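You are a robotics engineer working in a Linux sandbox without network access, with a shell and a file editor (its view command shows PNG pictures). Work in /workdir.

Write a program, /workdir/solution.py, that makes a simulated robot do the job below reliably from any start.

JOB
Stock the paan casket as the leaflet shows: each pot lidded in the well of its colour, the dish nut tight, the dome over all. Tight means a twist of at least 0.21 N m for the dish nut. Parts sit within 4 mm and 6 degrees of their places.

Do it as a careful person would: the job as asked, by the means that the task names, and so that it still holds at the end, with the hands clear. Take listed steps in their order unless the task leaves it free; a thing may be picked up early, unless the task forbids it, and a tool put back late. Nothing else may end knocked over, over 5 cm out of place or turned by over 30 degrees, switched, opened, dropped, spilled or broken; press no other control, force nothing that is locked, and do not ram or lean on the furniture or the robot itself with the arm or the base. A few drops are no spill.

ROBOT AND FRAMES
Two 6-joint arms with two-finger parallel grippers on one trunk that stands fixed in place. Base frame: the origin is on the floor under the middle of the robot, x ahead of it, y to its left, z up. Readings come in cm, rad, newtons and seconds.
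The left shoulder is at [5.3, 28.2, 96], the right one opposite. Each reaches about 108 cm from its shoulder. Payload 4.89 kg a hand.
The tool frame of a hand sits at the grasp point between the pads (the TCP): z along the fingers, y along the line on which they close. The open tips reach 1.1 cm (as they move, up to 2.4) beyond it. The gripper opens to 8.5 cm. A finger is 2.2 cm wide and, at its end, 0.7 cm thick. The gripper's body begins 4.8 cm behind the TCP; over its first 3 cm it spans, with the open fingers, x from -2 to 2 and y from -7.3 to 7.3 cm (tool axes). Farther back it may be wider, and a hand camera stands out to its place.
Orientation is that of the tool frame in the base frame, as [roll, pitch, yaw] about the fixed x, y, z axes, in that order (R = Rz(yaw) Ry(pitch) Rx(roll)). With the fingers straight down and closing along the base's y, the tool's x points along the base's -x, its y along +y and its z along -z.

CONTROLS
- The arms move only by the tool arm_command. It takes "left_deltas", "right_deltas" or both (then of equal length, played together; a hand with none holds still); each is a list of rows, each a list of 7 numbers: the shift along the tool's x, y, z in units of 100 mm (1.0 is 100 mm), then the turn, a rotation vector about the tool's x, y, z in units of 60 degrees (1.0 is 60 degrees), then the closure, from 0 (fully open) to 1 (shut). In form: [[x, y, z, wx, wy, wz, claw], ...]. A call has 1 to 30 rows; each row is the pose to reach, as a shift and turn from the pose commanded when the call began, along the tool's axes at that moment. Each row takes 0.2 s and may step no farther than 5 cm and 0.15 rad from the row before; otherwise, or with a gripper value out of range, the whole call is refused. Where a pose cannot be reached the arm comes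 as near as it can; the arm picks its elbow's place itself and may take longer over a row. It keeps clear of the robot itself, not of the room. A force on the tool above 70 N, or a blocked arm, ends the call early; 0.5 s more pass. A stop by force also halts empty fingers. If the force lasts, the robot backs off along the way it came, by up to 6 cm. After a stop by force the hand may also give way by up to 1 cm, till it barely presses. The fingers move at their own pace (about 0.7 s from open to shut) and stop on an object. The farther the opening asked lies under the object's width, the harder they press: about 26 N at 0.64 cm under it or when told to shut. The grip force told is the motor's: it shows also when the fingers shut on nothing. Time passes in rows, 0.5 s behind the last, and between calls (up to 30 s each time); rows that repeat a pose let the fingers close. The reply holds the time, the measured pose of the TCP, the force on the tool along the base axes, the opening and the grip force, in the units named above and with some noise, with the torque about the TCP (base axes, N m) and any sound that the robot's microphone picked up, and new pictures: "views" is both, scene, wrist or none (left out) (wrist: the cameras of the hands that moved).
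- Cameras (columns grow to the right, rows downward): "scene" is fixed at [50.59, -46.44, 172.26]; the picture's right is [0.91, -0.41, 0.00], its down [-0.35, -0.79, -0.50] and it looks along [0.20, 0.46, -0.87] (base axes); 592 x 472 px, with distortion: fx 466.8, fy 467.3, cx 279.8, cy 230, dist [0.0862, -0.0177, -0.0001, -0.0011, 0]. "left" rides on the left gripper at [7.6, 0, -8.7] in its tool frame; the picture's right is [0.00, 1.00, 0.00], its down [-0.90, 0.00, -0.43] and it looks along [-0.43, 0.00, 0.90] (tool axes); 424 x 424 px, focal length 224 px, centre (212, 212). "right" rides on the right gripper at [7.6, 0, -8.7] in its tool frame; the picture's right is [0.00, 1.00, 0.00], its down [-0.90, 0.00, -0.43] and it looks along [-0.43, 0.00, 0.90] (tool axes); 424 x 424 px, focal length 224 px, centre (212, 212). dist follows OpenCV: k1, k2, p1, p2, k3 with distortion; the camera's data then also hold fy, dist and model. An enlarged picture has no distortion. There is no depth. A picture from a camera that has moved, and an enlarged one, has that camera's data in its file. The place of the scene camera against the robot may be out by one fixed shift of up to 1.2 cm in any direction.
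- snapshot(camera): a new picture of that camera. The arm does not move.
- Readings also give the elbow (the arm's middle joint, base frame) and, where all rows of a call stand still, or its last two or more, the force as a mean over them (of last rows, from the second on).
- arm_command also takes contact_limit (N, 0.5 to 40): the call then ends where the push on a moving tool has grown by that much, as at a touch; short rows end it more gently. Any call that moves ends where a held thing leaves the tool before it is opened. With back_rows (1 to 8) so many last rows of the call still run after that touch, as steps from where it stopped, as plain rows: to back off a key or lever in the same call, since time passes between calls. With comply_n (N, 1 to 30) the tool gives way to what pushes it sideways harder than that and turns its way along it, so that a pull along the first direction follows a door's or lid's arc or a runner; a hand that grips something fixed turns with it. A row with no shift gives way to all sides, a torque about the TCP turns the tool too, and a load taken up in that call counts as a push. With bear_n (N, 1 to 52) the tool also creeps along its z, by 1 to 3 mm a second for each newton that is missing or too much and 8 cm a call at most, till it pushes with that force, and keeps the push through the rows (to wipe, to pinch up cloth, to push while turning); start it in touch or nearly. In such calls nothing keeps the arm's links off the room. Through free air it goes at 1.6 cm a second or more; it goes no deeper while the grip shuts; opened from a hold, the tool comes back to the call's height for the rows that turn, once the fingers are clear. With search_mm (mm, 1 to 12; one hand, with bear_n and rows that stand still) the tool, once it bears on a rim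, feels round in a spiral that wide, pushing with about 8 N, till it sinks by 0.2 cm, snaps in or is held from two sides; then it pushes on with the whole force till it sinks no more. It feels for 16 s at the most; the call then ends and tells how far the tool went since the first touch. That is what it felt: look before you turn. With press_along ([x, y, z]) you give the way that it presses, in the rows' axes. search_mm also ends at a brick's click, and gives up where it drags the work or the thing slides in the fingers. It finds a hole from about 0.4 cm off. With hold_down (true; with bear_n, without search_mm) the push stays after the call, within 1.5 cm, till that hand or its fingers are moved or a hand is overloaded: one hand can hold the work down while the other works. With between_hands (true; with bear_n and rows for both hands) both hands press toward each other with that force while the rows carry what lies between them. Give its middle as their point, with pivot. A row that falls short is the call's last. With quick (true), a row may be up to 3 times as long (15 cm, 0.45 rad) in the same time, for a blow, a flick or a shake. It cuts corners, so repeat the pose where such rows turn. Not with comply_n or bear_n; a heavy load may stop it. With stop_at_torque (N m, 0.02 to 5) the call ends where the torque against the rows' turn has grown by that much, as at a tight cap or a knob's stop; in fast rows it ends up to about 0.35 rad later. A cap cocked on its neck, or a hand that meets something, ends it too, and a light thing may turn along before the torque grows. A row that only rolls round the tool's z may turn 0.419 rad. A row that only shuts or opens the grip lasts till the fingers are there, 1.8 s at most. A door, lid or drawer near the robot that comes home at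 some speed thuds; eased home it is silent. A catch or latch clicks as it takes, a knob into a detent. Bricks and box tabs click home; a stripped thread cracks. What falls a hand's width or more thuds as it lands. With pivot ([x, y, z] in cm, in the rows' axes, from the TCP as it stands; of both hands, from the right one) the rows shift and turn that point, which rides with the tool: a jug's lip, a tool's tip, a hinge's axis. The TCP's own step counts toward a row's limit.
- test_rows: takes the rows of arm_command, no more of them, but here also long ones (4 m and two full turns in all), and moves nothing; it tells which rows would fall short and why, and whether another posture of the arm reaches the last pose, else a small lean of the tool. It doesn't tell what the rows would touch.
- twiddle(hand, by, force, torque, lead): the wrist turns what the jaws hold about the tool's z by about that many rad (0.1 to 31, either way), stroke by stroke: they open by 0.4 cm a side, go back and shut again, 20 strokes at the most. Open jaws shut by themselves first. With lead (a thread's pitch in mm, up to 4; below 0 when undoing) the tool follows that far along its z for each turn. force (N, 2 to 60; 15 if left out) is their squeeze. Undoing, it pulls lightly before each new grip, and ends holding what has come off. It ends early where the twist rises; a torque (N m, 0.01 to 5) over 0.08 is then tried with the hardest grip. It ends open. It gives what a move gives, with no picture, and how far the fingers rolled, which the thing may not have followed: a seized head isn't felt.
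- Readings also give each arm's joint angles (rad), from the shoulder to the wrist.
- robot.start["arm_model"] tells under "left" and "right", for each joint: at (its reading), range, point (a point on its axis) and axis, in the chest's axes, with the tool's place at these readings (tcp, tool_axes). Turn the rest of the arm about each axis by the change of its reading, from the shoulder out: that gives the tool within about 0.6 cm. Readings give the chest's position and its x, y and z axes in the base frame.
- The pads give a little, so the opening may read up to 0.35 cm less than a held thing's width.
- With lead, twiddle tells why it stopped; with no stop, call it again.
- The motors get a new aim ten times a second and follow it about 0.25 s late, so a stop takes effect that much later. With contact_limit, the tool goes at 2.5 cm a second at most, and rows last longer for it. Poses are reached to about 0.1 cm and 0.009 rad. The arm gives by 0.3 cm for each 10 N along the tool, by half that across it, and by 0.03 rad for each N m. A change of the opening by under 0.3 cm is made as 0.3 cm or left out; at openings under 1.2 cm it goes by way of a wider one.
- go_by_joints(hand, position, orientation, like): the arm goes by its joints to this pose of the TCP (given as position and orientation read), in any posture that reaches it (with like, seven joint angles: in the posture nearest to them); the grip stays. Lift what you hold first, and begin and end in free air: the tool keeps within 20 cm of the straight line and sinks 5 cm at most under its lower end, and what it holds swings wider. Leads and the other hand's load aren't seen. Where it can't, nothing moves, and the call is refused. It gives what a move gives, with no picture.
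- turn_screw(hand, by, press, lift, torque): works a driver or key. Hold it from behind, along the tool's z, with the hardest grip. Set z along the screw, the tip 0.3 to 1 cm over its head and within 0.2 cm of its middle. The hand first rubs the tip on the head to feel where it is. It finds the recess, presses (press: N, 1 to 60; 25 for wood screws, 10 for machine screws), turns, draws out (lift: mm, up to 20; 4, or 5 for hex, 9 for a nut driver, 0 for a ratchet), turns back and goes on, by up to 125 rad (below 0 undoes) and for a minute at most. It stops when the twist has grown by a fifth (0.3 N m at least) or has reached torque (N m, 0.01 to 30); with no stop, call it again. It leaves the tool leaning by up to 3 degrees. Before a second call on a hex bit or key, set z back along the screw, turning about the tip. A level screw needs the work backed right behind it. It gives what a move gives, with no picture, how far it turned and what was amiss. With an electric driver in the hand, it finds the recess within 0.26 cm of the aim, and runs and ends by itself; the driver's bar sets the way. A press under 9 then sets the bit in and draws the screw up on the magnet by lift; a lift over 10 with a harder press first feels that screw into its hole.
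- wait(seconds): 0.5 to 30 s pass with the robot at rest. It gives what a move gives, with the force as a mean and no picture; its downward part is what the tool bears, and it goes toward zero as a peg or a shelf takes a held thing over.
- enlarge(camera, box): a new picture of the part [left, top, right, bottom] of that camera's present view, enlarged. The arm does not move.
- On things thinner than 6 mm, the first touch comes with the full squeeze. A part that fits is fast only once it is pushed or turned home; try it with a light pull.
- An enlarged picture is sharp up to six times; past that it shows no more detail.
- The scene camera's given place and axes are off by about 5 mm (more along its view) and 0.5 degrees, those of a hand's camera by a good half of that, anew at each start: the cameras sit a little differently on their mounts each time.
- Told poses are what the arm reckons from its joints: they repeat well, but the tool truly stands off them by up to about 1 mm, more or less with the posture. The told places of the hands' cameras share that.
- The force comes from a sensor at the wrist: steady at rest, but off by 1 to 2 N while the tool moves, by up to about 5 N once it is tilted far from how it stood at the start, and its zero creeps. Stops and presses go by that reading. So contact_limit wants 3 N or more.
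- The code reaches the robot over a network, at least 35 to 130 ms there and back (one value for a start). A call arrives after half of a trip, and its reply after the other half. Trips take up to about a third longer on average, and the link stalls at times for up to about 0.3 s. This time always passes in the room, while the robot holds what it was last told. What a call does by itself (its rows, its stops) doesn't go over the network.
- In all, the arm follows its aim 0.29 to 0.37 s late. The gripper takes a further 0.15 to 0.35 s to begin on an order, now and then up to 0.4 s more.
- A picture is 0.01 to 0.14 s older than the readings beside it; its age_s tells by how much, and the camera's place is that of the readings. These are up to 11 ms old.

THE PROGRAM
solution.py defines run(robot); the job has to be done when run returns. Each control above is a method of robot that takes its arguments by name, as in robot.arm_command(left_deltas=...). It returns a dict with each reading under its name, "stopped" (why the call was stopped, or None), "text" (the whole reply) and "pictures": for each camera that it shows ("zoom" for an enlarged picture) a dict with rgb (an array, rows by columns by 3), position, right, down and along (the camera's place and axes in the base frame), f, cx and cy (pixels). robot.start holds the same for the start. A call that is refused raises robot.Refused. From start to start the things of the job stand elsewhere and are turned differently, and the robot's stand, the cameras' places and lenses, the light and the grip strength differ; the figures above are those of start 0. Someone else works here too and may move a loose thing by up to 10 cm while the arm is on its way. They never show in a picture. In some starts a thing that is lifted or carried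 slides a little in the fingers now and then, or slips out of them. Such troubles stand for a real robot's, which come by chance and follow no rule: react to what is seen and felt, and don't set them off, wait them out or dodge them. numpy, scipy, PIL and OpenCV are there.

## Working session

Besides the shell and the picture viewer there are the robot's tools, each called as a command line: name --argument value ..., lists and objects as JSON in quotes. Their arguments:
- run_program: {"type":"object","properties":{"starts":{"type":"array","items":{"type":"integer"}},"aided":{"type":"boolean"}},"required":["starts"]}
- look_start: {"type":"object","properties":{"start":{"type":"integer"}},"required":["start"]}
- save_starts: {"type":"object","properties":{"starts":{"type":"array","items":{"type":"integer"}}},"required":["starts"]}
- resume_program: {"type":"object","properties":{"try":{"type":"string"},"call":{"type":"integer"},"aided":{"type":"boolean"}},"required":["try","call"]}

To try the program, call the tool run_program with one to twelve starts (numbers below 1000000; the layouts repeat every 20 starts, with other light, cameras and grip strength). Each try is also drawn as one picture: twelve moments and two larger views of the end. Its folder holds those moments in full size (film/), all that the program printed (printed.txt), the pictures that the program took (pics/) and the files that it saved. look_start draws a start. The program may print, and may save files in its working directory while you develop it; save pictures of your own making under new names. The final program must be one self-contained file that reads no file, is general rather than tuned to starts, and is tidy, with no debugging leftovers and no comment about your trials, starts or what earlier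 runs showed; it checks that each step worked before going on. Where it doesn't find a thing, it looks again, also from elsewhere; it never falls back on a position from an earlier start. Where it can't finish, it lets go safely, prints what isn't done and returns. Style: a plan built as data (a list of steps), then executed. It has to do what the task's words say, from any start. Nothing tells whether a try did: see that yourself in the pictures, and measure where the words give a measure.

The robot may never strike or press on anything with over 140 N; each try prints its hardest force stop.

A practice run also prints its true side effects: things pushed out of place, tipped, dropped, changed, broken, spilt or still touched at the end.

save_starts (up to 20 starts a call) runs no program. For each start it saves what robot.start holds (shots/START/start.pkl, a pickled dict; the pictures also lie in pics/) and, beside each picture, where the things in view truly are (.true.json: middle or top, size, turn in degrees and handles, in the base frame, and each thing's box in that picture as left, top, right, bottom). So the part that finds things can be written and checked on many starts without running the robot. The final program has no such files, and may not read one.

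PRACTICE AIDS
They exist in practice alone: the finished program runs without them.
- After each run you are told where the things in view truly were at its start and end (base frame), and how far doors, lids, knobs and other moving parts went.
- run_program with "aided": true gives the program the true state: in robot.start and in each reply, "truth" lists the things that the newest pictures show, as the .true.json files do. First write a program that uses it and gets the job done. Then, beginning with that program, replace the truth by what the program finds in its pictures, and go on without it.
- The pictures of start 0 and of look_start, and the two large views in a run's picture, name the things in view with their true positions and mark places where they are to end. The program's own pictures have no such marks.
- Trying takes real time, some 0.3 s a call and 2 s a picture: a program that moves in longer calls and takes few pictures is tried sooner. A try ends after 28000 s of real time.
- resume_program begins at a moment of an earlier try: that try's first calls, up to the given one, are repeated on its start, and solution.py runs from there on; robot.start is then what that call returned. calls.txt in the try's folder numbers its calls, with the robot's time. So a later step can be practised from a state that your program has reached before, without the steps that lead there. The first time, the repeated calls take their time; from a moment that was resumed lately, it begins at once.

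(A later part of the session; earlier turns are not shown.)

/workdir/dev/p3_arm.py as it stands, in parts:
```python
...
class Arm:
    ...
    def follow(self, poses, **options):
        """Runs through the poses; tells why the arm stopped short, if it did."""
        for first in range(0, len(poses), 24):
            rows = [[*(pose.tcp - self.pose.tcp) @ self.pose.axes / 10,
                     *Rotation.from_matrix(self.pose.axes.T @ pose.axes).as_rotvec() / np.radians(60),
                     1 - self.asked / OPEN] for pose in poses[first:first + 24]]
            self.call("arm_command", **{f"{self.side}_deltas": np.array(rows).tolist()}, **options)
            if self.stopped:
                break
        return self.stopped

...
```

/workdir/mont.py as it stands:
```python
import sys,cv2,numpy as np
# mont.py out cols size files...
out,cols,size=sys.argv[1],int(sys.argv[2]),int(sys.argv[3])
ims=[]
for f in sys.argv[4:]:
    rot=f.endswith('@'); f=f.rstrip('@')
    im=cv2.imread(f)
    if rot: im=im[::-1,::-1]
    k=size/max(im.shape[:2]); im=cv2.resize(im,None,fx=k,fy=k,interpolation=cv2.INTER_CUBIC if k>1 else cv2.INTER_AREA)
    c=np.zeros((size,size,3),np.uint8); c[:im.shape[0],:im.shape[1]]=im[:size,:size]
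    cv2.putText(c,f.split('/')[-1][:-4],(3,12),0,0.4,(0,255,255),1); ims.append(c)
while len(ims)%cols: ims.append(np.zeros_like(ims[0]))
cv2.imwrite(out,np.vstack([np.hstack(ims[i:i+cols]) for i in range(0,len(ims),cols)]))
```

```bash
cd /workdir/runs && for s in 0 6 1; do echo "=== $s"; awk '/STEP screw/{f=1} /STEP put the dome/{f=0} f' 010_start$s/log.txt | awk '/> confirm/{f=1} f' | cut -c1-330 | sed 's/the commanded pose.*//; s/arm_command//'; done | head -150
```

```text
=== 0
 800.9 #348  > confirm right <nut [78.17  9.2  85.35] t0 s0.66> seat:nut
 803.2 #350   look right <nut [78.17  9.16 85.33] t0 s0.75> moved [ 0.   -0.04 -0.02]  | err [-0.03 -0.04 -0.07] tilt 0 
 803.2 #351   look right <tray [78.12  9.12 80.66] t0 s0.79> moved [ 0.03 -0.03 -0.02]  | err [-0.08 -0.08  0.06] tilt 0 
 806.8 #353  look right <tray [78.12  9.15 80.67] t0 s0.78> moved [0.   0.04 0.01]  | err [-0.08 -0.05  0.07] tilt 0 
 806.8 #354  look right <nut [78.17  9.19 85.37] t1 s0.73> moved [0.05 0.03 0.26]  | err [-0.03 -0.01 -0.03] tilt 0 
 812.7 #356    .  [[contact_limit 6]] [78.07, 9.16, 88.76] F [-0.2, 0.9, 0.1] T [-0.12, -0.04, 0.03] o 4.22  
 815.9 #357    .  [[contact_limit 3.50]] [78.12, 9.13, 86.9] F [-0.5, 0.5, -0.1] T [-0.07, -0.08, 0.03] o 4.22  
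 817.8 #358    opening 0 -> 2.6
 883.5 #359    . twiddle [[hand right] [by 25] [lead 1.25] [torque 0.30]] [78.13, 9.09, 86.56] F [-0.7, 0.6, -0.1] T [-0.07, -0.11, 0.02] o 3.87  ['fingers rolled: 18.326', 'strokes: 7']
 949.0 #360    . twiddle [[hand right] [by 25] [lead 1.25] [torque 0.30]] [78.16, 9.14, 86.25] F [-0.8, 0.3, -0.2] T [-0.03, -0.13, 0.02] o 3.87  ['fingers rolled: 15.708', 'strokes: 6']
 984.2 #361    . twiddle [[hand right] [by 25] [lead 1.25] [torque 0.30]] [78.11, 9.16, 86.22] F [-0.6, 0.7, -0.4] T [-0.11, -0.1, 0.02] o 3.87 the twist at the wrist rose to the torque asked for ['fingers rolled: 3.526', 'strokes: 4']
 985.8 #362    opening 4.199999999999999 -> 4.2
 990.7 #365  look right <tray [78.02  9.16 80.65] t0 s0.75> moved [-0.09  0.01 -0.02]  | err [-0.08 -0.04  0.05] tilt 0 
 990.7 #366  look right <nut [78.08  9.19 84.59] t1 s0.75> moved [ 0.06  0.04 -0.51]  | err [-0.02 -0.01 -0.11] tilt 0 
 996.4 #368    .  [[contact_limit 6]] [78.03, 9.16, 87.93] F [-0.4, 0.4, -0.4] T [-0.06, -0.07, 0.02] o 4.19  
 999.4 #369    .  [[contact_limit 3.50]] [78.02, 9.16, 86.16] F [-1.2, 0.7, 0.0] T [-0.11, -0.17, 0.01] o 4.19  
1001.3 #370    opening 0 -> 2.8
1019.6 #382    = bears_twist False
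1031.8 #383    . twiddle [[hand right] [by 25] [lead 1.25] [torque 0.30]] [78.01, 9.18, 86.16] F [-0.4, 0.6, -0.4] T [-0.07, -0.06, 0.03] o 4.0 the twist at the wrist rose to the torque asked for ['fingers rolled: 0.017', 'strokes: 2']
1033.4 #384    opening 4.199999999999999 -> 4.3
1038.4 #387  look right <tray [78.03  9.13 80.68] t0 s0.75> moved [ 0.01 -0.03  0.03]  | err [-0.07 -0.07  0.08] tilt 0 
1038.4 #388  look right <nut [78.08  9.17 84.61] t0 s0.72> moved [ 0.05  0.04 -0.52]  | err [-0.02 -0.03 -0.09] tilt 0 
1044.2 #390    .  [[contact_limit 6]] [78.01, 9.14, 88.03] F [-1.1, 0.2, -0.2] T [-0.04, -0.16, 0.02] o 4.29  
1047.3 #391    .  [[contact_limit 3.50]] [78.02, 9.16, 86.15] F [-0.6, 0.8, -0.6] T [-0.11, -0.1, 0.02] o 4.29  
1049.2 #392    opening 0 -> 2.8
1067.5 #404    = bears_twist False
1079.9 #405    . twiddle [[hand right] [by 25] [lead 1.25] [torque 0.30]] [78.03, 9.19, 86.14] F [-0.9, 0.6, -0.3] T [-0.1, -0.16, 0.02] o 4.06 the twist at the wrist rose to the torque asked for ['fingers rolled: 0.157', 'strokes: 2']
1080.8 #406    opening 4.199999999999999 -> 4.1
1086.1 #409  look right <tray [78.04  9.11 80.67] t0 s0.75> moved [ 0.01 -0.02 -0.01]  | err [-0.06  0.01  0.07] tilt 0 
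1086.1 #410  look right <nut [78.09  9.15 84.62] t0 s0.74> moved [ 0.05  0.04 -0.5 ]  | err [-0.01  0.05 -0.08] tilt 0 
1091.9 #412    .  [[contact_limit 6]] [78.04, 9.07, 87.98] F [-1.2, 1.0, -0.4] T [-0.15, -0.18, 0.02] o 4.06  
1095.0 #413    .  [[contact_limit 3.50]] [78.07, 9.07, 86.17] F [-0.7, 0.2, 0.1] T [-0.01, -0.12, 0.02] o 4.06  
1096.3 #414    opening 0 -> 2.8
1114.6 #426    = bears_twist False
1127.2 #427    . twiddle [[hand right] [by 25] [lead 1.25] [torque 0.30]] [78.01, 9.16, 86.16] F [-0.7, 0.7, 0.0] T [-0.09, -0.11, 0.03] o 4.06 the twist at the wrist rose to the torque asked for ['fingers rolled: 0.157', 'strokes: 2']
1128.1 #428    opening 4.199999999999999 -> 4.1
1133.5 #431  look right <tray [78.04  9.09 80.66] t0 s0.77> moved [ 0.   -0.02 -0.01]  | err [-0.06 -0.01  0.06] tilt 0 
1133.5 #432  look right <nut [78.1   9.12 84.6 ] t0 s0.73> moved [ 0.06  0.03 -0.52]  | err [ 0.    0.02 -0.1 ] tilt 0 
1139.3 #434    .  [[contact_limit 6]] [77.99, 9.08, 87.96] F [-0.4, 0.7, -0.2] T [-0.1, -0.08, 0.03] o 4.06  
1142.5 #435    .  [[contact_limit 3.50]] [78.09, 9.1, 86.18] F [-1.0, 0.7, -0.5] T [-0.11, -0.15, 0.02] o 4.06  
1144.0 #436    opening 0 -> 2.7
1162.3 #448    = bears_twist False
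1176.6 #449    . twiddle [[hand right] [by 25] [lead 1.25] [torque 0.30]] [78.09, 9.13, 86.16] F [-0.6, 0.9, -0.1] T [-0.12, -0.1, 0.02] o 4.19 the twist at the wrist rose to the torque asked for ['fingers rolled: 0.716', 'strokes: 2']
1177.6 #450    opening 4.199999999999999 -> 4.2
1181.8 #453  look right <tray [78.05  9.09 80.67] t0 s0.76> moved [ 0.01 -0.    0.01]  | err [-0.05 -0.01  0.07] tilt 0 
1181.8 #454  look right <nut [78.11  9.11 84.62] t1 s0.73> moved [ 0.06  0.02 -0.5 ]  | err [ 0.01  0.01 -0.08] tilt 0 
1187.6 #456    .  [[contact_limit 6]] [78.1, 9.08, 87.97] F [-1.2, 0.9, -0.5] T [-0.12, -0.17, 0.04] o 4.19  
1190.7 #457    .  [[contact_limit 3.50]] [78.07, 9.06, 86.25] F [-0.7, 1.2, -0.1] T [-0.16, -0.11, 0.02] o 4.19  
1192.9 #458    opening 0 -> 2.6
1199.0 #462    = bears_twist True
1200.3 #463    opening 4.199999999999999 -> 4.2
1202.5 #464  STEP slide the tray back
1202.5 #464  > slide_tray [82.78  9.09 80.98]
1212.4 #467   look left <tray [78.17  9.05 80.79] t0 s0.79> moved [ 0.11 -0.04  0.12]  | err [ 0.07 -0.05  0.19] tilt 0 
1219.2 #469     .  [[contact_limit 6]] [78.22, 9.07, 88.51] F [-0.6, -0.3, 0.8] T [0.02, -0.08, 0.0] o 4.16  
1222.3 #470     .  [[contact_limit 3.50]] [78.21, 9.04, 86.74] F [-0.6, 0.1, 0.1] T [-0.03, -0.08, -0.02] o 4.16  
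1224.2 #471     opening 0 -> 2.8
1227.6 #472     .  [[contact_limit 25]] [82.61, 9.09, 86.74] F [-7.0, 0.0, 1.7] T [-0.09, 0.03, -0.02] o 2.82  
1229.3 #473     opening 4.199999999999999 -> 4.2
1232.5 #475   look left <tray [82.55  9.06 80.77] t0 s0.78> moved [-0.01 -0.04 -0.02]  | err [ 0.05 -0.04  0.17] tilt 0 
=== 6
 845.5 #356  > confirm right <nut [77.32 -6.05 85.33] t0 s0.69> seat:nut
 847.9 #358   look right <nut [77.27 -6.05 85.39] t0 s0.78> moved [-0.05  0.    0.06]  | err [ 0.17 -0.05 -0.01] tilt 0 
 847.9 #359   look right <tray [77.22 -6.02 80.69] t0 s0.70> moved [0.   0.01 0.03]  | err [ 0.12 -0.02  0.09] tilt 0 
 851.6 #361  look right <tray [77.23 -6.03 80.7 ] t0 s0.69> moved [ 0.01 -0.    0.01]  | err [ 0.13 -0.03  0.1 ] tilt 0 
 851.6 #362  look right <nut [77.27 -6.04 85.4 ] t1 s0.77> moved [ 0.04 -0.02  0.25]  | err [ 0.17 -0.04  0.  ] tilt 0 
 857.7 #364    .  [[contact_limit 6]] [77.21, -6.04, 88.82] F [-2.0, 0.9, -0.5] T [-0.13, -0.27, 0.0] o 4.19  
 860.9 #365    .  [[contact_limit 3.50]] [77.26, -6.07, 87.0] F [-1.4, 0.7, -1.2] T [-0.1, -0.19, 0.0] o 4.19  
 862.9 #366    opening 0 -> 2.7
 928.7 #367    . twiddle [[hand right] [by 25] [lead 1.25] [torque 0.30]] [77.11, -6.09, 86.73] F [-1.2, 1.2, -0.8] T [-0.16, -0.16, 0.0] o 3.97  ['fingers rolled: 18.326', 'strokes: 7']
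 993.1 #368    . twiddle [[hand right] [by 25] [lead 1.25] [torque 0.30]] [77.2, -6.05, 86.46] F [-1.0, 0.4, -1.2] T [-0.06, -0.13, -0.01] o 3.87  ['fingers rolled: 15.708', 'strokes: 6']
1030.3 #369    . twiddle [[hand right] [by 25] [lead 1.25] [torque 0.30]] [77.17, -6.07, 86.39] F [-1.5, 1.1, -0.6] T [-0.15, -0.2, -0.01] o 3.87 the twist at the wrist rose to the torque asked for ['fingers rolled: 4.171', 'strokes: 4']
1031.9 #370    opening 4.199999999999999 -> 4.2
1036.6 #373  look right <tray [77.24 -6.06 80.66] t0 s0.65> moved [ 0.02 -0.03 -0.04]  | err [0.14 0.04 0.06] tilt 0 
1036.6 #374  look right <nut [77.28 -6.09 84.61] t0 s0.77> moved [ 0.04 -0.03 -0.5 ]  | err [ 0.18  0.01 -0.09] tilt 0 
1042.5 #376    .  [[contact_limit 6]] [77.25, -6.08, 87.98] F [-0.5, 1.7, -1.0] T [-0.23, -0.06, -0.01] o 4.16  
1045.6 #377    .  [[contact_limit 3.50]] [77.27, -6.09, 86.22] F [-1.3, 1.4, -0.5] T [-0.18, -0.18, -0.02] o 4.16  
1047.6 #378    opening 0 -> 2.8
1066.4 #390    = bears_twist False
1079.3 #391    . twiddle [[hand right] [by 25] [lead 1.25] [torque 0.30]] [77.27, -6.07, 86.2] F [-1.4, 1.1, -0.7] T [-0.15, -0.19, -0.01] o 4.08 the twist at the wrist rose to the torque asked for ['fingers rolled: 0.314', 'strokes: 2']
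1080.2 #392    opening 4.199999999999999 -> 4.1
1085.8 #395  look right <tray [77.22 -6.   80.7 ] t0 s0.64> moved [-0.02  0.06  0.03]  | err [ 0.12 -0.    0.1 ] tilt 0 
1085.8 #396  look right <nut [77.26 -6.02 84.63] t0 s0.77> moved [ 0.04 -0.02 -0.51]  | err [ 0.16 -0.02 -0.07] tilt 0 
1091.6 #398    .  [[contact_limit 6]] [77.26, -5.96, 88.05] F [-0.8, 2.4, -0.8] T [-0.33, -0.12, 0.0] o 4.08  
1094.8 #399    .  [[contact_limit 3.50]] [77.21, -6.04, 86.2] F [-0.7, 1.4, -0.9] T [-0.19, -0.1, 0.01] o 4.08  
1096.1 #400    opening 0 -> 2.7
1099.3 #402    = bears_twist True
1100.7 #403    opening 4.199999999999999 -> 4.2
1103.0 #404  STEP slide the tray back
=== 1
 920.1 #381  > confirm right <nut [80.26  6.22 85.6 ] t1 s0.50> seat:nut
 922.5 #383   look right <nut [80.2   6.15 85.61] t0 s0.78> moved [-0.06 -0.06  0.01]  | err [0.2  0.05 0.21] tilt 0 
 922.5 #384   look right <tray [80.22  6.16 80.86] t0 s0.62> moved [0.07 0.02 0.03]  | err [0.22 0.06 0.26] tilt 0 
 927.9 #386  look right <tray [80.19  6.15 80.73] t0 s0.80> moved [-0.03 -0.   -0.14]  | err [0.19 0.05 0.13] tilt 0 
 927.9 #387  look right <nut [80.22  6.17 85.42] t0 s0.74> moved [0.03 0.02 0.24]  | err [0.22 0.07 0.02] tilt 0 
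 933.9 #389    .  [[contact_limit 6]] [80.22, 6.2, 88.8] F [0.8, 0.2, 0.2] T [-0.02, 0.11, -0.02] o 4.16  
 937.0 #390    .  [[contact_limit 3.50]] [80.24, 6.17, 87.0] F [0.8, 0.7, -0.4] T [-0.07, 0.12, -0.04] o 4.16  
 939.2 #391    opening 0 -> 2.7
1003.7 #392    . twiddle [[hand right] [by 25] [lead 1.25] [torque 0.30]] [80.07, 6.09, 86.69] F [1.1, 0.5, -0.4] T [-0.07, 0.17, -0.04] o 4.09  ['fingers rolled: 18.326', 'strokes: 7']
1066.8 #393    . twiddle [[hand right] [by 25] [lead 1.25] [torque 0.30]] [80.08, 6.06, 86.45] F [1.4, 1.0, -0.2] T [-0.13, 0.18, -0.03] o 3.89  ['fingers rolled: 15.708', 'strokes: 6']
1101.9 #394    . twiddle [[hand right] [by 25] [lead 1.25] [torque 0.30]] [80.16, 6.09, 86.38] F [1.1, 0.6, -0.4] T [-0.07, 0.13, -0.04] o 3.89 the twist at the wrist rose to the torque asked for ['fingers rolled: 3.63', 'strokes: 4']
1103.4 #395    opening 4.199999999999999 -> 4.2
1108.1 #398  look right <tray [80.19  6.14 80.7 ] t0 s0.75> moved [-0.   -0.01 -0.02]  | err [0.19 0.14 0.1 ] tilt 0 
1108.1 #399  look right <nut [80.22  6.15 84.64] t1 s0.75> moved [ 0.03  0.02 -0.51]  | err [ 0.22  0.15 -0.06] tilt 0 
1113.9 #401    .  [[contact_limit 6]] [80.19, 6.18, 88.0] F [1.3, 0.9, 0.1] T [-0.13, 0.19, -0.02] o 4.16  
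1117.0 #402    .  [[contact_limit 3.50]] [80.21, 6.17, 86.23] F [1.5, 0.6, 0.1] T [-0.07, 0.2, -0.04] o 4.16  
1119.0 #403    opening 0 -> 2.8
1137.3 #415    = bears_twist True
1138.6 #416    opening 4.199999999999999 -> 4.2
1140.9 #417  STEP slide the tray back
1140.9 #417  > slide_tray [83.73  6.09 80.33]
1151.2 #420   look left <tray [80.09  6.06 80.64] t0 s0.78> moved [-0.1  -0.08 -0.06]  | err [0.09 0.06 0.04] tilt 0 
1157.9 #422     .  [[contact_limit 6]] [80.09, 6.04, 88.37] F [0.0, 0.0, 0.0] T [0.03, 0.02, 0.01] o 4.22  
1161.0 #423     .  [[contact_limit 3.50]] [80.09, 6.01, 86.58] F [0.2, 0.0, -0.6] T [0.03, 0.06, -0.02] o 4.22  
1162.5 #424     opening 0 -> 2.7
1165.5 #425     .  [[contact_limit 25]] [83.62, 6.03, 86.57] F [-5.1, 0.5, -0.3] T [0.04, 0.06, 0.02] o 2.71  
1167.2 #426     opening 4.199999999999999 -> 4.2
1170.3 #428   look left <tray [83.54  6.08 80.63] t0 s0.77> moved [-0.08  0.02 -0.01]  | err [0.04 0.08 0.03] tilt 0 
```

```bash
cd /workdir/runs && sed -n 370,374p 010_start0/calls.txt | cut -c1-300; for s in 14 19; do echo "=== $s"; awk '/STEP screw/{f=1} /STEP put the dome/{f=0} f' 010_start$s/log.txt | grep "twiddle\|bears\|TROUBLE\|look right <tray" | cut -c1-260 | sed 's/the commanded pose.*//; s/\[\[hand.*0.30\]\]//'; done; grep -n TROUBLE 010_start*/log.txt | cut -c1-220
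```

```text
370 1001.3 s arm_command
371 1002.8 s arm_command
372 1004.4 s arm_command
373 1005.9 s arm_command
374 1007.4 s arm_command
=== 14
1082.9 #435    look right <tray [73.66 -5.52 80.84] t0 s0.63> moved [-0.02 -0.03  0.03]  | err [0.06 0.08 0.24] tilt 0 
1091.3 #440   look right <tray [73.64 -5.53 80.82] t0 s0.61> moved [-0.02 -0.01 -0.03]  | err [0.04 0.17 0.22] tilt 0 
1098.8 #445   look right <tray [73.64 -5.55 80.89] t0 s0.65> moved [ 0.   -0.02  0.07]  | err [0.04 0.15 0.29] tilt 0 
1103.0 #447  look right <tray [73.66 -5.55 80.85] t0 s0.72> moved [ 0.01  0.   -0.04]  | err [0.06 0.15 0.25] tilt 0 
1180.8 #453    . twiddle  [73.54, -5.65, 86.8] F [0.2, 0.3, 0.1] T [-0.01, 0.02, -0.01] o 3.88  ['fingers rolled: 18.326', 'strokes: 7']
1246.8 #454    . twiddle  [73.65, -5.6, 86.53] F [0.5, 0.8, 0.2] T [-0.11, 0.07, -0.01] o 3.88  ['fingers rolled: 15.708', 'strokes: 6']
1283.3 #455    . twiddle  [73.61, -5.59, 86.51] F [0.2, 0.7, 0.1] T [-0.09, 0.04, -0.01] o 3.88 the twist at the wrist rose to the torque asked for ['fingers rolled: 3.508', 'strokes: 4']
1289.6 #459  look right <tray [73.63 -5.48 80.83] t0 s0.68> moved [-0.03  0.06 -0.02]  | err [0.03 0.12 0.23] tilt 0 
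1319.2 #476    = bears_twist False
1331.8 #477    . twiddle  [73.68, -5.55, 86.37] F [0.0, 1.5, 0.6] T [-0.2, -0.01, 0.0] o 3.96 the twist at the wrist rose to the torque asked for ['fingers rolled: 0.0', 'strokes: 2']
1338.3 #481  look right <tray [73.6  -5.43 80.84] t0 s0.68> moved [-0.03  0.05  0.01]  | err [0.1  0.17 0.24] tilt 0 
1368.5 #498    = bears_twist False
1380.9 #499    . twiddle  [73.68, -5.48, 86.32] F [0.2, 1.3, -0.1] T [-0.18, 0.03, -0.01] o 4.08 the twist at the wrist rose to the torque asked for ['fingers rolled: 0.14', 'strokes: 2']
1386.8 #503  look right <tray [73.56 -5.3  80.82] t0 s0.67> moved [-0.04  0.13 -0.02]  | err [0.06 0.2  0.22] tilt 0 
1399.3 #509    = bears_twist True
=== 19
 734.5 #329    look right <tray [66.05 -4.89 80.74] t0 s0.68> moved [ 0.03 -0.01 -0.01]  | err [0.05 0.01 0.14] tilt 0 
 759.9 #335   look right <tray [65.75 -5.18 80.79] t0 s0.57> moved [-0.3  -0.29  0.05]  | err [0.05 0.02 0.19] tilt 0 
 767.9 #340   look right <tray [65.74 -5.17 80.85] t0 s0.66> moved [-0.01  0.01  0.05]  | err [0.04 0.03 0.25] tilt 0 
 771.7 #342  look right <tray [65.75 -5.17 80.82] t0 s0.65> moved [ 0.    0.01 -0.02]  | err [0.05 0.03 0.22] tilt 0 
 848.2 #348    . twiddle  [65.58, -5.21, 86.7] F [-0.3, -0.7, -0.8] T [0.1, -0.02, -0.02] o 3.88  ['fingers rolled: 18.326', 'strokes: 7']
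 912.8 #349    . twiddle  [65.58, -5.24, 86.41] F [0.4, -0.8, -0.4] T [0.12, 0.08, -0.02] o 3.88  ['fingers rolled: 15.708', 'strokes: 6']
 948.3 #350    . twiddle  [65.63, -5.14, 86.29] F [0.6, -0.4, -0.8] T [0.07, 0.09, -0.02] o 3.92 the twist at the wrist rose to the torque asked for ['fingers rolled: 3.63', 'strokes: 4']
 954.9 #354  look right <tray [65.73 -5.12 80.81] t0 s0.61> moved [-0.02  0.05 -0.01]  | err [0.03 0.08 0.21] tilt 0 
 984.2 #371    = bears_twist False
 996.4 #372    . twiddle  [65.86, -5.12, 86.23] F [0.4, -0.1, -0.7] T [0.0, 0.09, -0.01] o 4.12 the twist at the wrist rose to the torque asked for ['fingers rolled: 0.157', 'strokes: 2']
1002.4 #376  look right <tray [65.68 -5.06 80.82] t0 s0.61> moved [-0.06  0.06  0.01]  | err [0.08 0.04 0.22] tilt 0 
1031.1 #393    = bears_twist False
1043.7 #394    . twiddle  [65.65, -5.1, 86.25] F [0.8, 0.2, -0.6] T [0.0, 0.13, -0.02] o 4.12 the twist at the wrist rose to the torque asked for ['fingers rolled: 0.157', 'strokes: 2']
1049.6 #398  look right <tray [65.66 -5.04 80.81] t0 s0.61> moved [-0.02  0.02 -0.01]  | err [0.06 0.06 0.21] tilt 0 
1078.6 #415    = bears_twist False
1091.2 #416    . twiddle  [65.63, -5.05, 86.34] F [0.6, -0.5, -0.6] T [0.06, 0.09, -0.03] o 4.2 the twist at the wrist rose to the torque asked for ['fingers rolled: 0.314', 'strokes: 2']
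1097.6 #420  look right <tray [65.65 -5.04 80.8 ] t0 s0.61> moved [-0.01  0.01 -0.01]  | err [0.05 0.06 0.2 ] tilt 0 
1126.8 #437    = bears_twist False
1139.7 #438    . twiddle  [65.54, -5.01, 86.31] F [0.2, -0.6, -0.6] T [0.1, 0.06, -0.02] o 4.2 the twist at the wrist rose to the torque asked for ['fingers rolled: 0.332', 'strokes: 2']
1146.1 #442  look right <tray [65.75 -5.06 80.82] t0 s0.61> moved [ 0.1  -0.02  0.01]  | err [0.05 0.04 0.22] tilt 0 
1175.0 #459    = bears_twist False
1233.3 #460    . twiddle  [65.74, -4.97, 86.11] F [0.9, 0.0, -1.1] T [0.02, 0.14, -0.03] o 4.2 the twist at the wrist rose to the torque asked for ['fingers rolled: 6.58', 'strokes: 8']
1239.7 #464  look right <tray [65.84 -4.98 80.81] t0 s0.50> moved [ 0.09  0.08 -0.  ]  | err [0.04 0.02 0.21] tilt 0 
1269.0 #481    = bears_twist False
1283.7 #482    . twiddle  [65.79, -4.99, 86.27] F [0.8, 0.0, -1.0] T [0.01, 0.13, -0.02] o 4.2 the twist at the wrist rose to the torque asked for ['fingers rolled: 0.611', 'strokes: 2']
1289.0 #486  look right <tray [65.87 -4.97 80.82] t0 s0.49> moved [0.02 0.01 0.01]  | err [0.07 0.03 0.22] tilt 0 
1318.5 #503    = bears_twist False
1345.2 #504    . twiddle  [65.83, -4.95, 86.2] F [1.3, -0.5, -1.5] T [0.08, 0.18, -0.01] o 4.2 the twist at the wrist rose to the torque asked for ['fingers rolled: 2.845', 'strokes: 4']
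1348.4 #506  TROUBLE the nut doesn't come tight None
1379.5 #516    look right <tray [66.05 -4.97 80.79] t0 s0.60> moved [ 0.17  0.06 -0.06]  | err [ 0.05 -0.07  0.19] tilt 0 
1383.3 #518  look right <tray [66.08 -4.95 80.74] t0 s0.61> moved [ 0.03  0.03 -0.05]  | err [ 0.08 -0.05  0.14] tilt 0 
1401.4 #528    = bears_twist True
010_start0/log.txt:352: 709.6 #315   TROUBLE the fingers didn't close on a part 2.8 cm wide None
010_start0/log.txt:353: 709.6 #315   TROUBLE the fingers didn't close on a part 2.8 cm wide [ 81.98 -35.99  77.35]
010_start12/log.txt:118: 288.4 #98    TROUBLE the right arm fell short of its goal (stopped in row 24 (right hand): the held thing left the tool; the commanded pose is now the measured one) None
010_start12/log.txt:199: 497.8 #179   TROUBLE the pot doesn't go into its place None
010_start12/log.txt:248: 607.2 #224   TROUBLE the pot doesn't go into its place None
010_start12/log.txt:273: 671.6 #244   TROUBLE the fingers didn't close on a part 4.05 cm wide None
010_start12/log.txt:274: 671.6 #244   TROUBLE the fingers didn't close on a part 4.05 cm wide [ 62.27 -22.8   78.37]
010_start12/log.txt:319: 772.8 #285   TROUBLE the pot doesn't go into its place None
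010_start12/log.txt:367: 879.5 #330   TROUBLE the pot doesn't go into its place None
010_start12/log.txt:393: 940.4 #350   TROUBLE the lift was stopped (stopped in row 11 (right hand): the held thing left the tool; the commanded pose is now the measured one) None
010_start12/log.txt:438:1034.1 #390   TROUBLE the pot doesn't go into its place None
010_start14/log.txt:214: 503.0 #187   TROUBLE the pot doesn't go into its place None
010_start14/log.txt:386: 867.3 #345   TROUBLE the fingers didn't close on a part 1.34 cm wide None
010_start14/log.txt:387: 867.3 #345   TROUBLE the fingers didn't close on a part 1.34 cm wide [80.27 23.21 78.  ]
010_start19/log.txt:317: 641.5 #286   TROUBLE the fingers didn't close on a part 2.16 cm wide None
010_start19/log.txt:318: 641.5 #286   TROUBLE the fingers didn't close on a part 2.16 cm wide [ 74.01 -40.49  77.56]
010_start19/log.txt:437:1348.4 #506  TROUBLE the nut doesn't come tight None
010_start6/log.txt:248: 537.5 #218   TROUBLE the fingers didn't close on a part 1.34 cm wide None
010_start6/log.txt:249: 537.5 #218   TROUBLE the fingers didn't close on a part 1.34 cm wide [78.94 21.7  77.99]
```

```bash
cd /workdir/runs && for x in 0:352 12:273 14:386 19:317 6:248; do s=${x%:*}; n=${x#*:}; echo "== $s"; sed -n "$((n-6)),$((n-1))p" 010_start$s/log.txt | cut -c1-200 | sed 's/the commanded pose.*//; s/arm_command//'; done; echo; sed -n 105,200p 010_start12/log.txt | cut -c1-210 | sed 's/the commanded pose.*//; s/arm_command//; s/the force on the tool changed by as much as was asked//' | grep -v "grasp \|cand"
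```

```text
== 0
 697.2 #310   look right <nut [ 81.98 -35.99  77.35] t1 s0.77> moved [ 0.06 -0.05 -0.15]  | err [ 0.08  0.01 -0.15] tilt 0 
 697.2 #310   grasp right <nut [ 81.98 -35.99  77.35] t1 s0.77> [0.81 ([ 81.98 -35.99  79.24] yaw-6 lean0)] beta 1 cpu 0.1
 703.4 #312     .  [[contact_limit 6]] [81.94, -35.97, 81.11] F [-0.7, 0.5, 0.0] T [-0.06, -0.13, 0.03] o 4.19  
 706.6 #313     .  [[contact_limit 3.50]] [81.98, -35.97, 79.24] F [0.1, -0.1, 0.6] T [0.01, 0.0, 0.02] o 4.19  
 708.1 #314     opening 0 -> 0.0
 709.6 #315     opening 4.199999999999999 -> 4.2
== 12
 659.2 #239   look right <pot [ 62.27 -22.8   78.37] t0 s0.86 c[0.06 0.07]> moved [-0.07  0.    0.02]  | err [-0.13  0.   -0.13] tilt 0 white 
 659.2 #239   grasp right <pot [ 62.27 -22.8   78.37] t0 s0.86 c[0.06 0.07]> [0.69 ([ 62.27 -22.8   80.33] yaw6 lean0)] beta 0 cpu 0.2
 665.2 #241     .  [[contact_limit 6]] [62.3, -22.79, 82.09] F [-0.1, 0.2, 0.1] T [-0.03, 0.01, 0.01] o 5.45  
 668.1 #242     .  [[contact_limit 3.50]] [62.26, -22.79, 80.35] F [0.4, 0.1, -0.3] T [-0.03, 0.06, -0.01] o 5.45  
 670.0 #243     opening 0 -> 0.0
 671.6 #244     opening 5.449999999999999 -> 5.5
== 14
 855.3 #340   look left <lid [80.27 23.21 78.  ] t1 s0.79> moved [-0.02 -0.01 -0.06]  | err [ 0.07  0.01 -0.  ] tilt 0 
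 855.3 #340   grasp left <lid [80.27 23.21 78.  ] t1 s0.79> [1.07 ([80.27 23.21 80.47] yaw-4 lean0)] beta 1 cpu 0.2
 861.4 #342     .  [[contact_limit 6]] [80.25, 23.22, 82.33] F [-0.2, -0.5, -0.1] T [0.09, -0.04, 0.01] o 2.72  
 864.6 #343     .  [[contact_limit 3.50]] [80.26, 23.19, 80.42] F [-0.4, -1.1, 0.1] T [0.17, -0.07, 0.0] o 2.72  
 865.9 #344     opening 0 -> 0.0
 867.3 #345     opening 2.74 -> 2.7
== 19
 629.4 #281   look right <dish [ 74.01 -40.49  77.56] t8 s0.81> moved [ 0.02 -0.04  0.03]  | err [0.01 0.01 0.06] tilt 8 
 629.4 #281   grasp right <dish [ 74.01 -40.49  77.56] t8 s0.81> [1.53 ([ 73.98 -40.49  79.81] yaw-1 lean2)] beta 10 cpu 0.3
 635.5 #283     .  [[contact_limit 6]] [73.94, -40.53, 81.59] F [0.2, -0.5, -0.2] T [0.07, 0.06, 0.0] o 3.6  
 638.7 #284     .  [[contact_limit 3.50]] [73.96, -40.5, 79.79] F [0.0, -0.6, -0.8] T [0.08, 0.02, -0.01] o 3.6  
 640.0 #285     opening 0 -> 0.0
 641.5 #286     opening 3.56 -> 3.6
== 6
 525.4 #213   look left <lid [78.94 21.7  77.99] t0 s0.77> moved [ 0.01  0.12 -0.05]  | err [ 0.04 -0.   -0.01] tilt 0 
 525.4 #213   grasp left <lid [78.94 21.7  77.99] t0 s0.77> [1.11 ([78.94 21.7  80.46] yaw-5 lean0)] beta 0 cpu 0.2
 531.7 #215     .  [[contact_limit 6]] [78.85, 21.69, 82.31] F [0.8, 0.1, -0.1] T [-0.03, 0.12, 0.02] o 2.72  
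 534.8 #216     .  [[contact_limit 3.50]] [78.97, 21.69, 80.43] F [0.7, 0.2, -0.3] T [-0.05, 0.1, 0.03] o 2.72  
 536.2 #217     opening 0 -> 0.0
 537.5 #218     opening 2.74 -> 2.7

 263.5 #89  > pick right <pot [ 57.39 -50.19  78.38] t0 s0.82 c[-0.44 -0.5 ]> ([ 57.39 -50.19  80.34] yaw-24 lean0) <pot [83.38 -3.14 78.25] t0 s0.00>
 268.4 #91   look right <pot [ 57.34 -50.2   78.34] t0 s0.81 c[-0.44 -0.5 ]> moved [-0.04 -0.   -0.04]  | err [-0.06  0.1  -0.16] tilt 0 blue p
 274.3 #93     .  [[contact_limit 6]] [57.38, -50.2, 82.07] F [-0.5, 0.0, 0.1] T [-0.02, -0.05, 0.0] o 5.39  
 277.4 #94     .  [[contact_limit 3.50]] [57.29, -50.18, 80.35] F [-0.2, 0.0, 0.4] T [-0.03, -0.02, 0.0] o 5.39  
 279.5 #95     opening 0 -> 4.0
 282.7 #97   load <pot [ 57.32 -50.13  88.77] t0 s0.74 c[-0.44 -0.5 ]> in hand [-0.08  0.05  2.01] [ 0.01  0.   -1.  ] o 4.0  | err [-0.08  0.07 -0.13] tilt 0 blue p
 282.7 #97  > place right seat:pot4
 288.4 #98      .  [] [83.28, -3.21, 90.78] F [-0.3, 0.2, 0.1] T [-0.06, -0.05, -0.01] o 2.15 stopped in row 24 (right hand): the held thing left the tool; 
 288.4 #98    TROUBLE the right arm fell short of its goal (stopped in row 24 (right hand): the held thing left the tool; 
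 288.4 #98  > recover the right arm fell short of its goal (stopped in row 24 (right hand): the held thing left the tool; 
 288.4 #98   > find_tray
 295.7 #102    look right <tray [78.83 -1.22 80.56] t0 s0.72> moved [ 0.    0.06 -0.04]  | err [-0.07 -0.02 -0.04] tilt 0 
 295.7 #102   > scan right [83.28 -3.21 77.05] 17.74 5
 298.9 #104   > inspect <pot [90.67 20.73 78.7 ] t43 s0.25>
 321.6 #108    look left <pot [92.5  20.35 78.71] t34 s0.13> moved [ 1.83 -0.38  0.01]  | err [14.3  26.75 -0.09] tilt 75 blue p
 329.0 #110    look left <pot [90.33 21.05 79.48] t56 s0.29> moved [-0.33  0.33  0.77]  | err [12.13 27.45  0.68] tilt 75 blue p
 329.0 #110     = None 
 329.0 #110   > scan right [ 70.51 -31.27  77.05] 0 5
 340.6 #113   > scan left [70.51 28.73 77.05] 0 5
 356.4 #116   > inspect <pot [ 80.44 -11.69  78.82] t63 s0.44>
 365.6 #119    look right <pot [ 77.72 -11.96  78.72] t73 s0.14> moved [-2.72 -0.27 -0.11]  | err [-0.48 -5.56 -0.08] tilt 75 blue p
 373.3 #121    look right <pot [ 81.89 -11.7   79.09] t65 s0.17> moved [ 1.45 -0.01  0.27]  | err [ 3.69 -5.3   0.29] tilt 75 blue p
 373.3 #121     = None 
 373.3 #121   > inspect <pot [ 54.01 -39.86  78.73] t94 s0.35>
 380.5 #123    look right <pot [ 54.04 -41.06  77.13] t97 s0.37> moved [ 0.03 -1.21 -1.6 ]  | err [-0.46 -5.36 -1.07] tilt 21 yellow
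 388.0 #125    look right <pot [ 53.18 -41.64  78.74] t75 s0.47> moved [-0.83 -1.78  0.01]  | err [-1.32 -5.94  0.54] tilt 21 yellow
 388.0 #125     = <pot [ 53.12 -41.48  79.42] t73 s0.61 c[-0.02 -0.02]>  | err [-1.38 -5.78  1.22] tilt 21 yellow
 388.0 #125  > pick right <pot [ 62.13 -22.58  78.34] t0 s0.83 c[0.98 0.04]> ([ 62.13 -22.58  80.3 ] yaw6 lean0) <pot [82.01  2.49 78.11] t0 s0.00>
 395.8 #127   look right <pot [ 62.11 -22.67  78.36] t0 s0.83 c[0.98 0.04]> moved [-0.02 -0.09  0.01]  | err [-0.09  0.03 -0.14] tilt 0 red po
 401.7 #129     .  [[contact_limit 6]] [62.13, -22.73, 82.08] F [0.2, 0.1, -0.3] T [-0.02, 0.02, 0.01] o 5.45  
 404.8 #130     .  [[contact_limit 3.50]] [62.07, -22.63, 80.32] F [-0.4, -0.2, 0.2] T [0.01, -0.06, 0.02] o 5.45  
 406.6 #131     opening 0 -> 4.0
 409.9 #133   load <pot [ 62.11 -22.54  88.77] t0 s0.79 c[0.98 0.04]> in hand [-0.    0.05  1.98] [-0.01  0.   -1.  ] o 4.0  | err [-0.09  0.06 -0.13] tilt 0 red po
 409.9 #133  > place right seat:pot0
 415.7 #135    load <pot [81.95  2.55 88.67] t0 s0.72 c[0.98 0.04]> in hand [0.01 0.05 1.99] [-0.01  0.   -1.  ] o 3.9  | err [-0.05 -0.05 -0.23] tilt 0 red po
 415.7 #136    look right <tray [78.85 -1.22 80.51] t0 s0.72> moved [ 0.02  0.   -0.05]  | err [-0.05 -0.02 -0.09] tilt 0 
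 418.7 #137     = line_up ([82.04  2.45 80.05] yaw34 lean1)
 423.7 #138      .  [[contact_limit 6]] [82.01, 2.46, 81.45] F [-0.3, -0.1, -0.8] T [0.01, -0.02, 0.02] o 3.92  
 427.1 #139      .  [[contact_limit 4]] [82.02, 2.47, 80.02] F [-0.2, 0.1, 0.3] T [-0.07, -0.02, -0.01] o 3.92 stopped in row 14 (right hand): ; t
 427.1 #139     = lower -0.03
 427.1 #140   load <pot [82.06  2.52 78.02] t0 s0.73 c[0.98 0.04]> in hand [0.01 0.05 1.99] [-0.01  0.   -1.  ] o 3.9  | err [-0.04  0.02 -0.18] tilt 0 red po
 427.1 #141   look right <tray [78.84 -1.19 80.47] t0 s0.63> moved [-0.01  0.03 -0.04]  | err [-0.06  0.01 -0.13] tilt 0 
 429.6 #142     opening 4.6499999999999995 -> 4.7
 433.1 #143  > confirm right <pot [82.05  2.52 78.02] t0 s0.73 c[0.98 0.04]> seat:pot0
 435.8 #145   look right <pot [82.08  2.52 78.01] t0 s0.78 c[0.98 0.04]> moved [ 0.03 -0.01 -0.01]  | err [-0.02  0.02 -0.19] tilt 0 red po
 435.8 #146   look right <tray [78.85 -1.2  80.48] t0 s0.72> moved [ 0.02 -0.01  0.01]  | err [-0.05  0.   -0.12] tilt 0 
 435.8 #146  > pick right <pot [ 73.46 -46.68  78.37] t0 s0.82 c[0.02 0.02]> ([ 73.46 -46.68  80.32] yaw-15 lean0) <pot [78.46 -6.07 78.03] t0 s0.00>
 443.0 #149   look right <pot [ 73.43 -46.71  78.36] t0 s0.83 c[0.02 0.02]> moved [-0.02 -0.03 -0.01]  | err [-0.07  0.09 -0.14] tilt 0 white 
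 449.0 #151     .  [[contact_limit 6]] [73.39, -46.75, 82.17] F [0.0, 0.2, 0.0] T [-0.06, 0.0, 0.0] o 5.45  
 452.1 #152     .  [[contact_limit 3.50]] [73.44, -46.7, 80.29] F [-0.5, 0.3, 0.0] T [-0.06, -0.05, 0.02] o 5.45  
 454.0 #153     opening 0 -> 3.9
 457.2 #155   load <pot [ 73.41 -46.65  88.75] t0 s0.76 c[0.02 0.02]> in hand [-0.01  0.05  1.94] [ 0.01 -0.   -1.  ] o 3.9  | err [-0.09  0.05 -0.15] tilt 0 white 
 457.2 #155  > place right seat:pot3
 462.2 #157    load <pot [78.59 -6.09 88.74] t0 s0.68 c[0.02 0.02]> in hand [-0.01  0.05  1.94] [ 0.01 -0.   -1.  ] o 3.9  | err [-0.01  0.01 -0.16] tilt 0 white 
 462.2 #158    look right <tray [78.84 -1.23 80.52] t0 s0.70> moved [-0.01 -0.03  0.04]  | err [-0.06 -0.03 -0.08] tilt 0 
 465.3 #159     = line_up ([78.48 -6.12 80.02] yaw70 lean0)
 469.0 #160      .  [[contact_limit 6]] [78.47, -6.17, 84.58] F [-0.1, 0.0, -0.2] T [-0.02, 0.03, 0.0] o 3.92 stopped in row 16 (right hand): ; th
 469.0 #160     = lower 4.56
 469.0 #161   load <pot [78.49 -6.15 82.65] t1 s0.71 c[0.02 0.02]> in hand [0.01 0.05 1.93] [-0.01 -0.   -1.  ] o 3.9  | err [-0.01 -0.05 -0.15] tilt 1 white 
 469.0 #162   look right <tray [78.84 -1.24 80.49] t0 s0.70> moved [ 0.01 -0.01 -0.04]  | err [-0.06 -0.04 -0.11] tilt 0 
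 474.9 #165    load <pot [78.54 -6.11 88.71] t0 s0.70 c[0.02 0.02]> in hand [0.   0.05 1.94] [-0.01 -0.   -1.  ] o 3.9  | err [-0.06 -0.01 -0.19] tilt 0 white 
 474.9 #166    look right <tray [78.86 -1.22 80.54] t0 s0.69> moved [0.02 0.02 0.01]  | err [-0.04 -0.02 -0.06] tilt 0 
 477.8 #167     = line_up ([78.49 -6.12 80.03] yaw70 lean1)
 481.5 #168      .  [[contact_limit 6]] [78.49, -6.12, 84.54] F [-0.5, 0.1, -1.0] T [-0.03, -0.07, 0.0] o 3.92 stopped in row 16 (right hand): ; t
 481.5 #168     = lower 4.51
 481.5 #169   load <pot [78.48 -6.17 82.63] t4 s0.71 c[0.02 0.02]> in hand [0.04 0.05 1.9 ] [-0.08 -0.   -1.  ] o 3.9  | err [-0.02 -0.07 -0.17] tilt 4 white 
 481.5 #170   look right <tray [78.83 -1.26 80.49] t0 s0.71> moved [-0.03 -0.05 -0.05]  | err [-0.07 -0.06 -0.11] tilt 0 
 487.4 #173    load <pot [78.55 -6.08 88.71] t0 s0.70 c[0.02 0.02]> in hand [0.04 0.05 1.92] [-0.08 -0.   -1.  ] o 3.9  | err [-0.05  0.02 -0.19] tilt 0 white 
 487.4 #174    look right <tray [78.84 -1.23 80.51] t0 s0.70> moved [-0.02 -0.01 -0.03]  | err [-0.06 -0.03 -0.09] tilt 0 
 490.4 #175     = line_up ([78.44 -6.22 79.97] yaw70 lean4)
 494.1 #176      .  [[contact_limit 6]] [78.49, -6.27, 84.56] F [0.1, -0.3, -0.5] T [0.03, -0.01, 0.02] o 3.92 stopped in row 16 (right hand): ; t
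 494.1 #176     = lower 4.59
 494.1 #177   load <pot [78.52 -6.15 82.65] t1 s0.69 c[0.02 0.02]> in hand [0.05 0.05 1.9 ] [-0.09 -0.   -1.  ] o 3.9  | err [-0.08  0.05 -0.15] tilt 0 white 
 494.1 #178   look right <tray [78.86 -1.22 80.49] t0 s0.71> moved [ 0.02  0.01 -0.02]  | err [-0.04 -0.02 -0.11] tilt 0 
 497.8 #179   TROUBLE the pot doesn't go into its place None
 497.8 #179  > recover the pot doesn't go into its place
```

```bash
cd /workdir/runs && for x in 0:352 12:273 14:386 19:317 6:248; do s=${x%:*}; n=${x#*:}; echo "== $s"; sed -n "$((n+2)),$((n+22))p" 010_start$s/log.txt | grep -m1 " = <" | cut -c1-200; done; sed -n 384,400p 010_start12/log.txt | cut -c1-210 | sed 's/the commanded pose.*//; s/arm_command//; s/the force on the tool changed by as much as was asked//' | grep -v "grasp \|cand"; echo; sed -n 150,216p 010_start14/log.txt | cut -c1-210 | sed 's/the commanded pose.*//; s/arm_command//; s/the force on the tool changed by as much as was asked//' | grep -v "grasp \|cand" | tail -42; cd ..; python mont.py /tmp/a.png 4 424 runs/010_start12/v0102*.jpg runs/010_start12/v0104*.jpg runs/010_start12/v0125*.jpg runs/010_start12/v0136*.jpg runs/010_start12/v0162*.jpg runs/010_start14/v017[0-9]*.jpg
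```

```text
== 0
 762.8 #330     = <nut [ 78.   -31.23  77.41] t0 s0.69>  | err [ 0.   -0.13 -0.09] tilt 0 
== 12
 709.2 #253     = <pot [ 60.39 -29.27  78.36] t0 s0.82 c[0.13 0.11]>  | err [-0.11  0.13 -0.14] tilt 0 white 
== 14
 912.4 #356     = <lid [76.88 28.03 78.03] t0 s0.80>  | err [-0.02 -0.07  0.03] tilt 0 
== 19
 663.1 #295     = <dish [ 80.41 -45.43  76.86] t0 s0.77>  | err [ 0.01 -0.03  0.06] tilt 0 
== 6
 579.2 #229     = <lid [74.11 23.96 78.07] t0 s0.78>  | err [ 0.11 -0.04  0.07] tilt 0 
 923.1 #343  > pick right <pot [ 62.43 -22.68  78.38] t0 s0.86 c[0.07 0.07]> ([ 62.43 -22.68  80.34] yaw6 lean0) <pot [78.43 -6.1  78.11] t0 s0.00>
 926.9 #345   look right <pot [ 62.36 -22.7   78.36] t0 s0.86 c[0.07 0.07]> moved [-0.07 -0.02 -0.02]  | err [-0.14  0.   -0.14] tilt 0 white 
 932.8 #347     .  [[contact_limit 6]] [62.38, -22.73, 82.13] F [-0.6, 0.2, 0.4] T [-0.03, -0.1, 0.01] o 5.48  
 935.8 #348     .  [[contact_limit 3.50]] [62.37, -22.71, 80.28] F [-0.4, 0.1, -0.1] T [-0.01, -0.05, 0.02] o 5.48  
 937.7 #349     opening 0 -> 4.0
 940.4 #350     .  [] [62.34, -22.72, 89.93] F [-0.7, 0.4, -0.2] T [-0.05, -0.09, -0.02] o 0.93 stopped in row 11 (right hand): the held thing left the tool; 
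 940.4 #350   TROUBLE the lift was stopped (stopped in row 11 (right hand): the held thing left the tool; 
 940.4 #350  > recover the lift was stopped (stopped in row 11 (right hand): the held thing left the tool; 
 940.4 #350   > find_tray
 949.0 #354    look right <tray [78.85 -1.2  80.57] t0 s0.71> moved [ 0.01  0.09 -0.05]  | err [-0.05 -0.   -0.03] tilt 0 
 949.0 #354   > scan right [ 62.34 -22.72  77.05] 5.89 5

 412.7 #144   look right <tray [73.62 -5.5  80.78] t0 s0.68> moved [ 0.01 -0.02 -0.02]  | err [0.02 0.2  0.18] tilt 0 
 415.5 #145     opening 4.6499999999999995 -> 4.7
 419.1 #146  > confirm right <pot [69.47 -2.8  78.35] t0 s0.73 c[-0.65  0.65]> seat:pot2
 421.8 #148   look right <pot [69.48 -2.8  78.33] t0 s0.74 c[-0.65  0.65]> moved [ 0.01  0.01 -0.02]  | err [0.08 0.1  0.13] tilt 0 green 
 421.8 #149   look right <tray [73.6  -5.49 80.79] t0 s0.73> moved [-0.02  0.    0.01]  | err [0.   0.21 0.19] tilt 0 
 421.8 #149  > pick right <pot [ 65.83 -29.19  78.65] t0 s0.85 c[0.03 0.  ]> ([ 65.83 -29.19  80.6 ] yaw-1 lean0) <pot [ 75.29 -10.08  78.34] t0 s0.00>
 426.9 #151   look right <pot [ 65.82 -29.16  78.64] t0 s0.85 c[0.03 0.  ]> moved [-0.01  0.03 -0.01]  | err [0.02 0.14 0.14] tilt 0 white 
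 433.1 #153     .  [[contact_limit 6]] [65.86, -29.13, 82.43] F [-0.4, 0.5, 0.5] T [-0.07, -0.05, 0.02] o 5.52  
 436.2 #154     .  [[contact_limit 3.50]] [65.82, -29.12, 80.59] F [0.1, 0.1, 0.7] T [-0.01, 0.03, 0.02] o 5.52  
 438.4 #155     opening 0 -> 4.0
 441.8 #157   load <pot [ 65.75 -29.03  88.75] t0 s0.77 c[0.03 0.  ]> in hand [-0.02  0.12  1.98] [-0.  0. -1.] o 4.0  | err [0.05 0.17 0.15] tilt 0 white 
 441.8 #157  > place right seat:pot4
 446.7 #159    load <pot [ 75.42 -10.01  88.71] t0 s0.70 c[0.03 0.  ]> in hand [-0.02  0.12  1.98] [-0.  0. -1.] o 4.0  | err [0.02 0.09 0.11] tilt 0 white 
 446.7 #160    look right <tray [73.6  -5.55 80.81] t0 s0.76> moved [ 0.   -0.05  0.02]  | err [0.   0.15 0.21] tilt 0 
 449.9 #161     = line_up ([ 75.43 -10.15  80.34] yaw95 lean0)
 455.1 #162      .  [[contact_limit 6]] [75.4, -10.18, 81.74] F [-0.5, 0.9, -0.4] T [-0.11, -0.06, 0.02] o 4.0  
 457.9 #163      .  [[contact_limit 4]] [75.37, -10.13, 80.69] F [-1.0, -0.1, 0.0] T [-0.06, 0.05, 0.01] o 4.0 stopped in row 11 (right hand): ; t
 459.7 #164      .  [[contact_limit 10]] [75.34, -10.13, 80.68] F [-0.8, 0.7, 0.4] T [-0.08, 0.01, 0.0] o 4.0 stopped in row 6 (right hand): ; the
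 459.7 #164     = lower 0.34
 459.7 #165   load <pot [ 75.38 -10.03  78.73] t0 s0.70 c[0.03 0.  ]> in hand [-0.02  0.12  1.97] [-0.  0. -1.] o 4.0  | err [-0.02  0.17  0.13] tilt 0 white 
 459.7 #166   look right <tray [73.59 -5.53 80.78] t0 s0.74> moved [-0.02  0.02 -0.03]  | err [-0.01  0.07  0.18] tilt 0 
 466.2 #169    load <pot [ 75.4  -10.01  88.74] t0 s0.70 c[0.03 0.  ]> in hand [-0.02  0.12  1.98] [-0.  0. -1.] o 4.0  | err [-0.    0.09  0.14] tilt 0 white 
 466.2 #170    look right <tray [73.58 -5.53 80.78] t0 s0.76> moved [-0.02  0.02 -0.03]  | err [-0.02  0.07  0.18] tilt 0 
 469.4 #171     = line_up ([ 75.41 -10.13  80.31] yaw95 lean0)
 474.6 #172      .  [[contact_limit 6]] [75.46, -10.15, 81.73] F [0.2, 0.7, 0.3] T [-0.08, 0.03, 0.01] o 4.0  
 477.3 #173      .  [[contact_limit 4]] [75.4, -10.16, 80.72] F [-1.2, 0.4, 0.1] T [-0.04, -0.03, 0.01] o 4.0 stopped in row 11 (right hand): ; th
 479.2 #174      .  [[contact_limit 10]] [75.36, -10.14, 80.68] F [-1.3, 0.3, 1.0] T [-0.03, -0.06, 0.01] o 4.0 stopped in row 7 (right hand): ; t
 479.2 #174     = lower 0.37
 479.2 #175   load <pot [ 75.38 -10.08  78.72] t0 s0.71 c[0.03 0.  ]> in hand [-0.02  0.12  1.97] [-0.  0. -1.] o 4.0  | err [-0.02  0.12  0.12] tilt 0 white 
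 479.2 #176   look right <tray [73.59 -5.55 80.77] t0 s0.75> moved [ 0.01 -0.03 -0.01]  | err [-0.01  0.05  0.17] tilt 0 
 485.8 #179    load <pot [ 75.42 -10.01  88.76] t0 s0.70 c[0.03 0.  ]> in hand [-0.02  0.12  1.98] [-0.  0. -1.] o 4.0  | err [0.02 0.19 0.16] tilt 0 white 
 485.8 #180    look right <tray [73.6  -5.51 80.79] t0 s0.76> moved [0.02 0.01 0.01]  | err [0.   0.09 0.19] tilt 0 
 488.9 #181     = line_up ([ 75.43 -10.11  80.32] yaw95 lean0)
 494.1 #182      .  [[contact_limit 6]] [75.31, -10.04, 81.66] F [0.1, 0.6, -0.3] T [-0.08, 0.03, 0.01] o 4.0  
 496.9 #183      .  [[contact_limit 4]] [75.36, -10.13, 80.66] F [-1.6, -0.2, -0.4] T [-0.04, -0.03, -0.01] o 4.0 stopped in row 11 (right hand): 
 498.6 #184      .  [[contact_limit 10]] [75.36, -10.12, 80.67] F [-0.9, 0.4, 0.8] T [-0.09, -0.03, -0.01] o 4.0 stopped in row 6 (right hand): ; 
 498.6 #184     = lower 0.35
 498.6 #185   load <pot [ 75.4  -10.04  78.74] t0 s0.70 c[0.03 0.  ]> in hand [-0.02  0.12  1.97] [-0.  0. -1.] o 4.0  | err [0.   0.16 0.14] tilt 1 white 
 498.6 #186   look right <tray [73.6  -5.54 80.78] t0 s0.74> moved [-0.   -0.03 -0.01]  | err [0.   0.06 0.18] tilt 0 
 503.0 #187   TROUBLE the pot doesn't go into its place None
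 503.0 #187  > recover the pot doesn't go into its place
 503.0 #187   > put_down right
```

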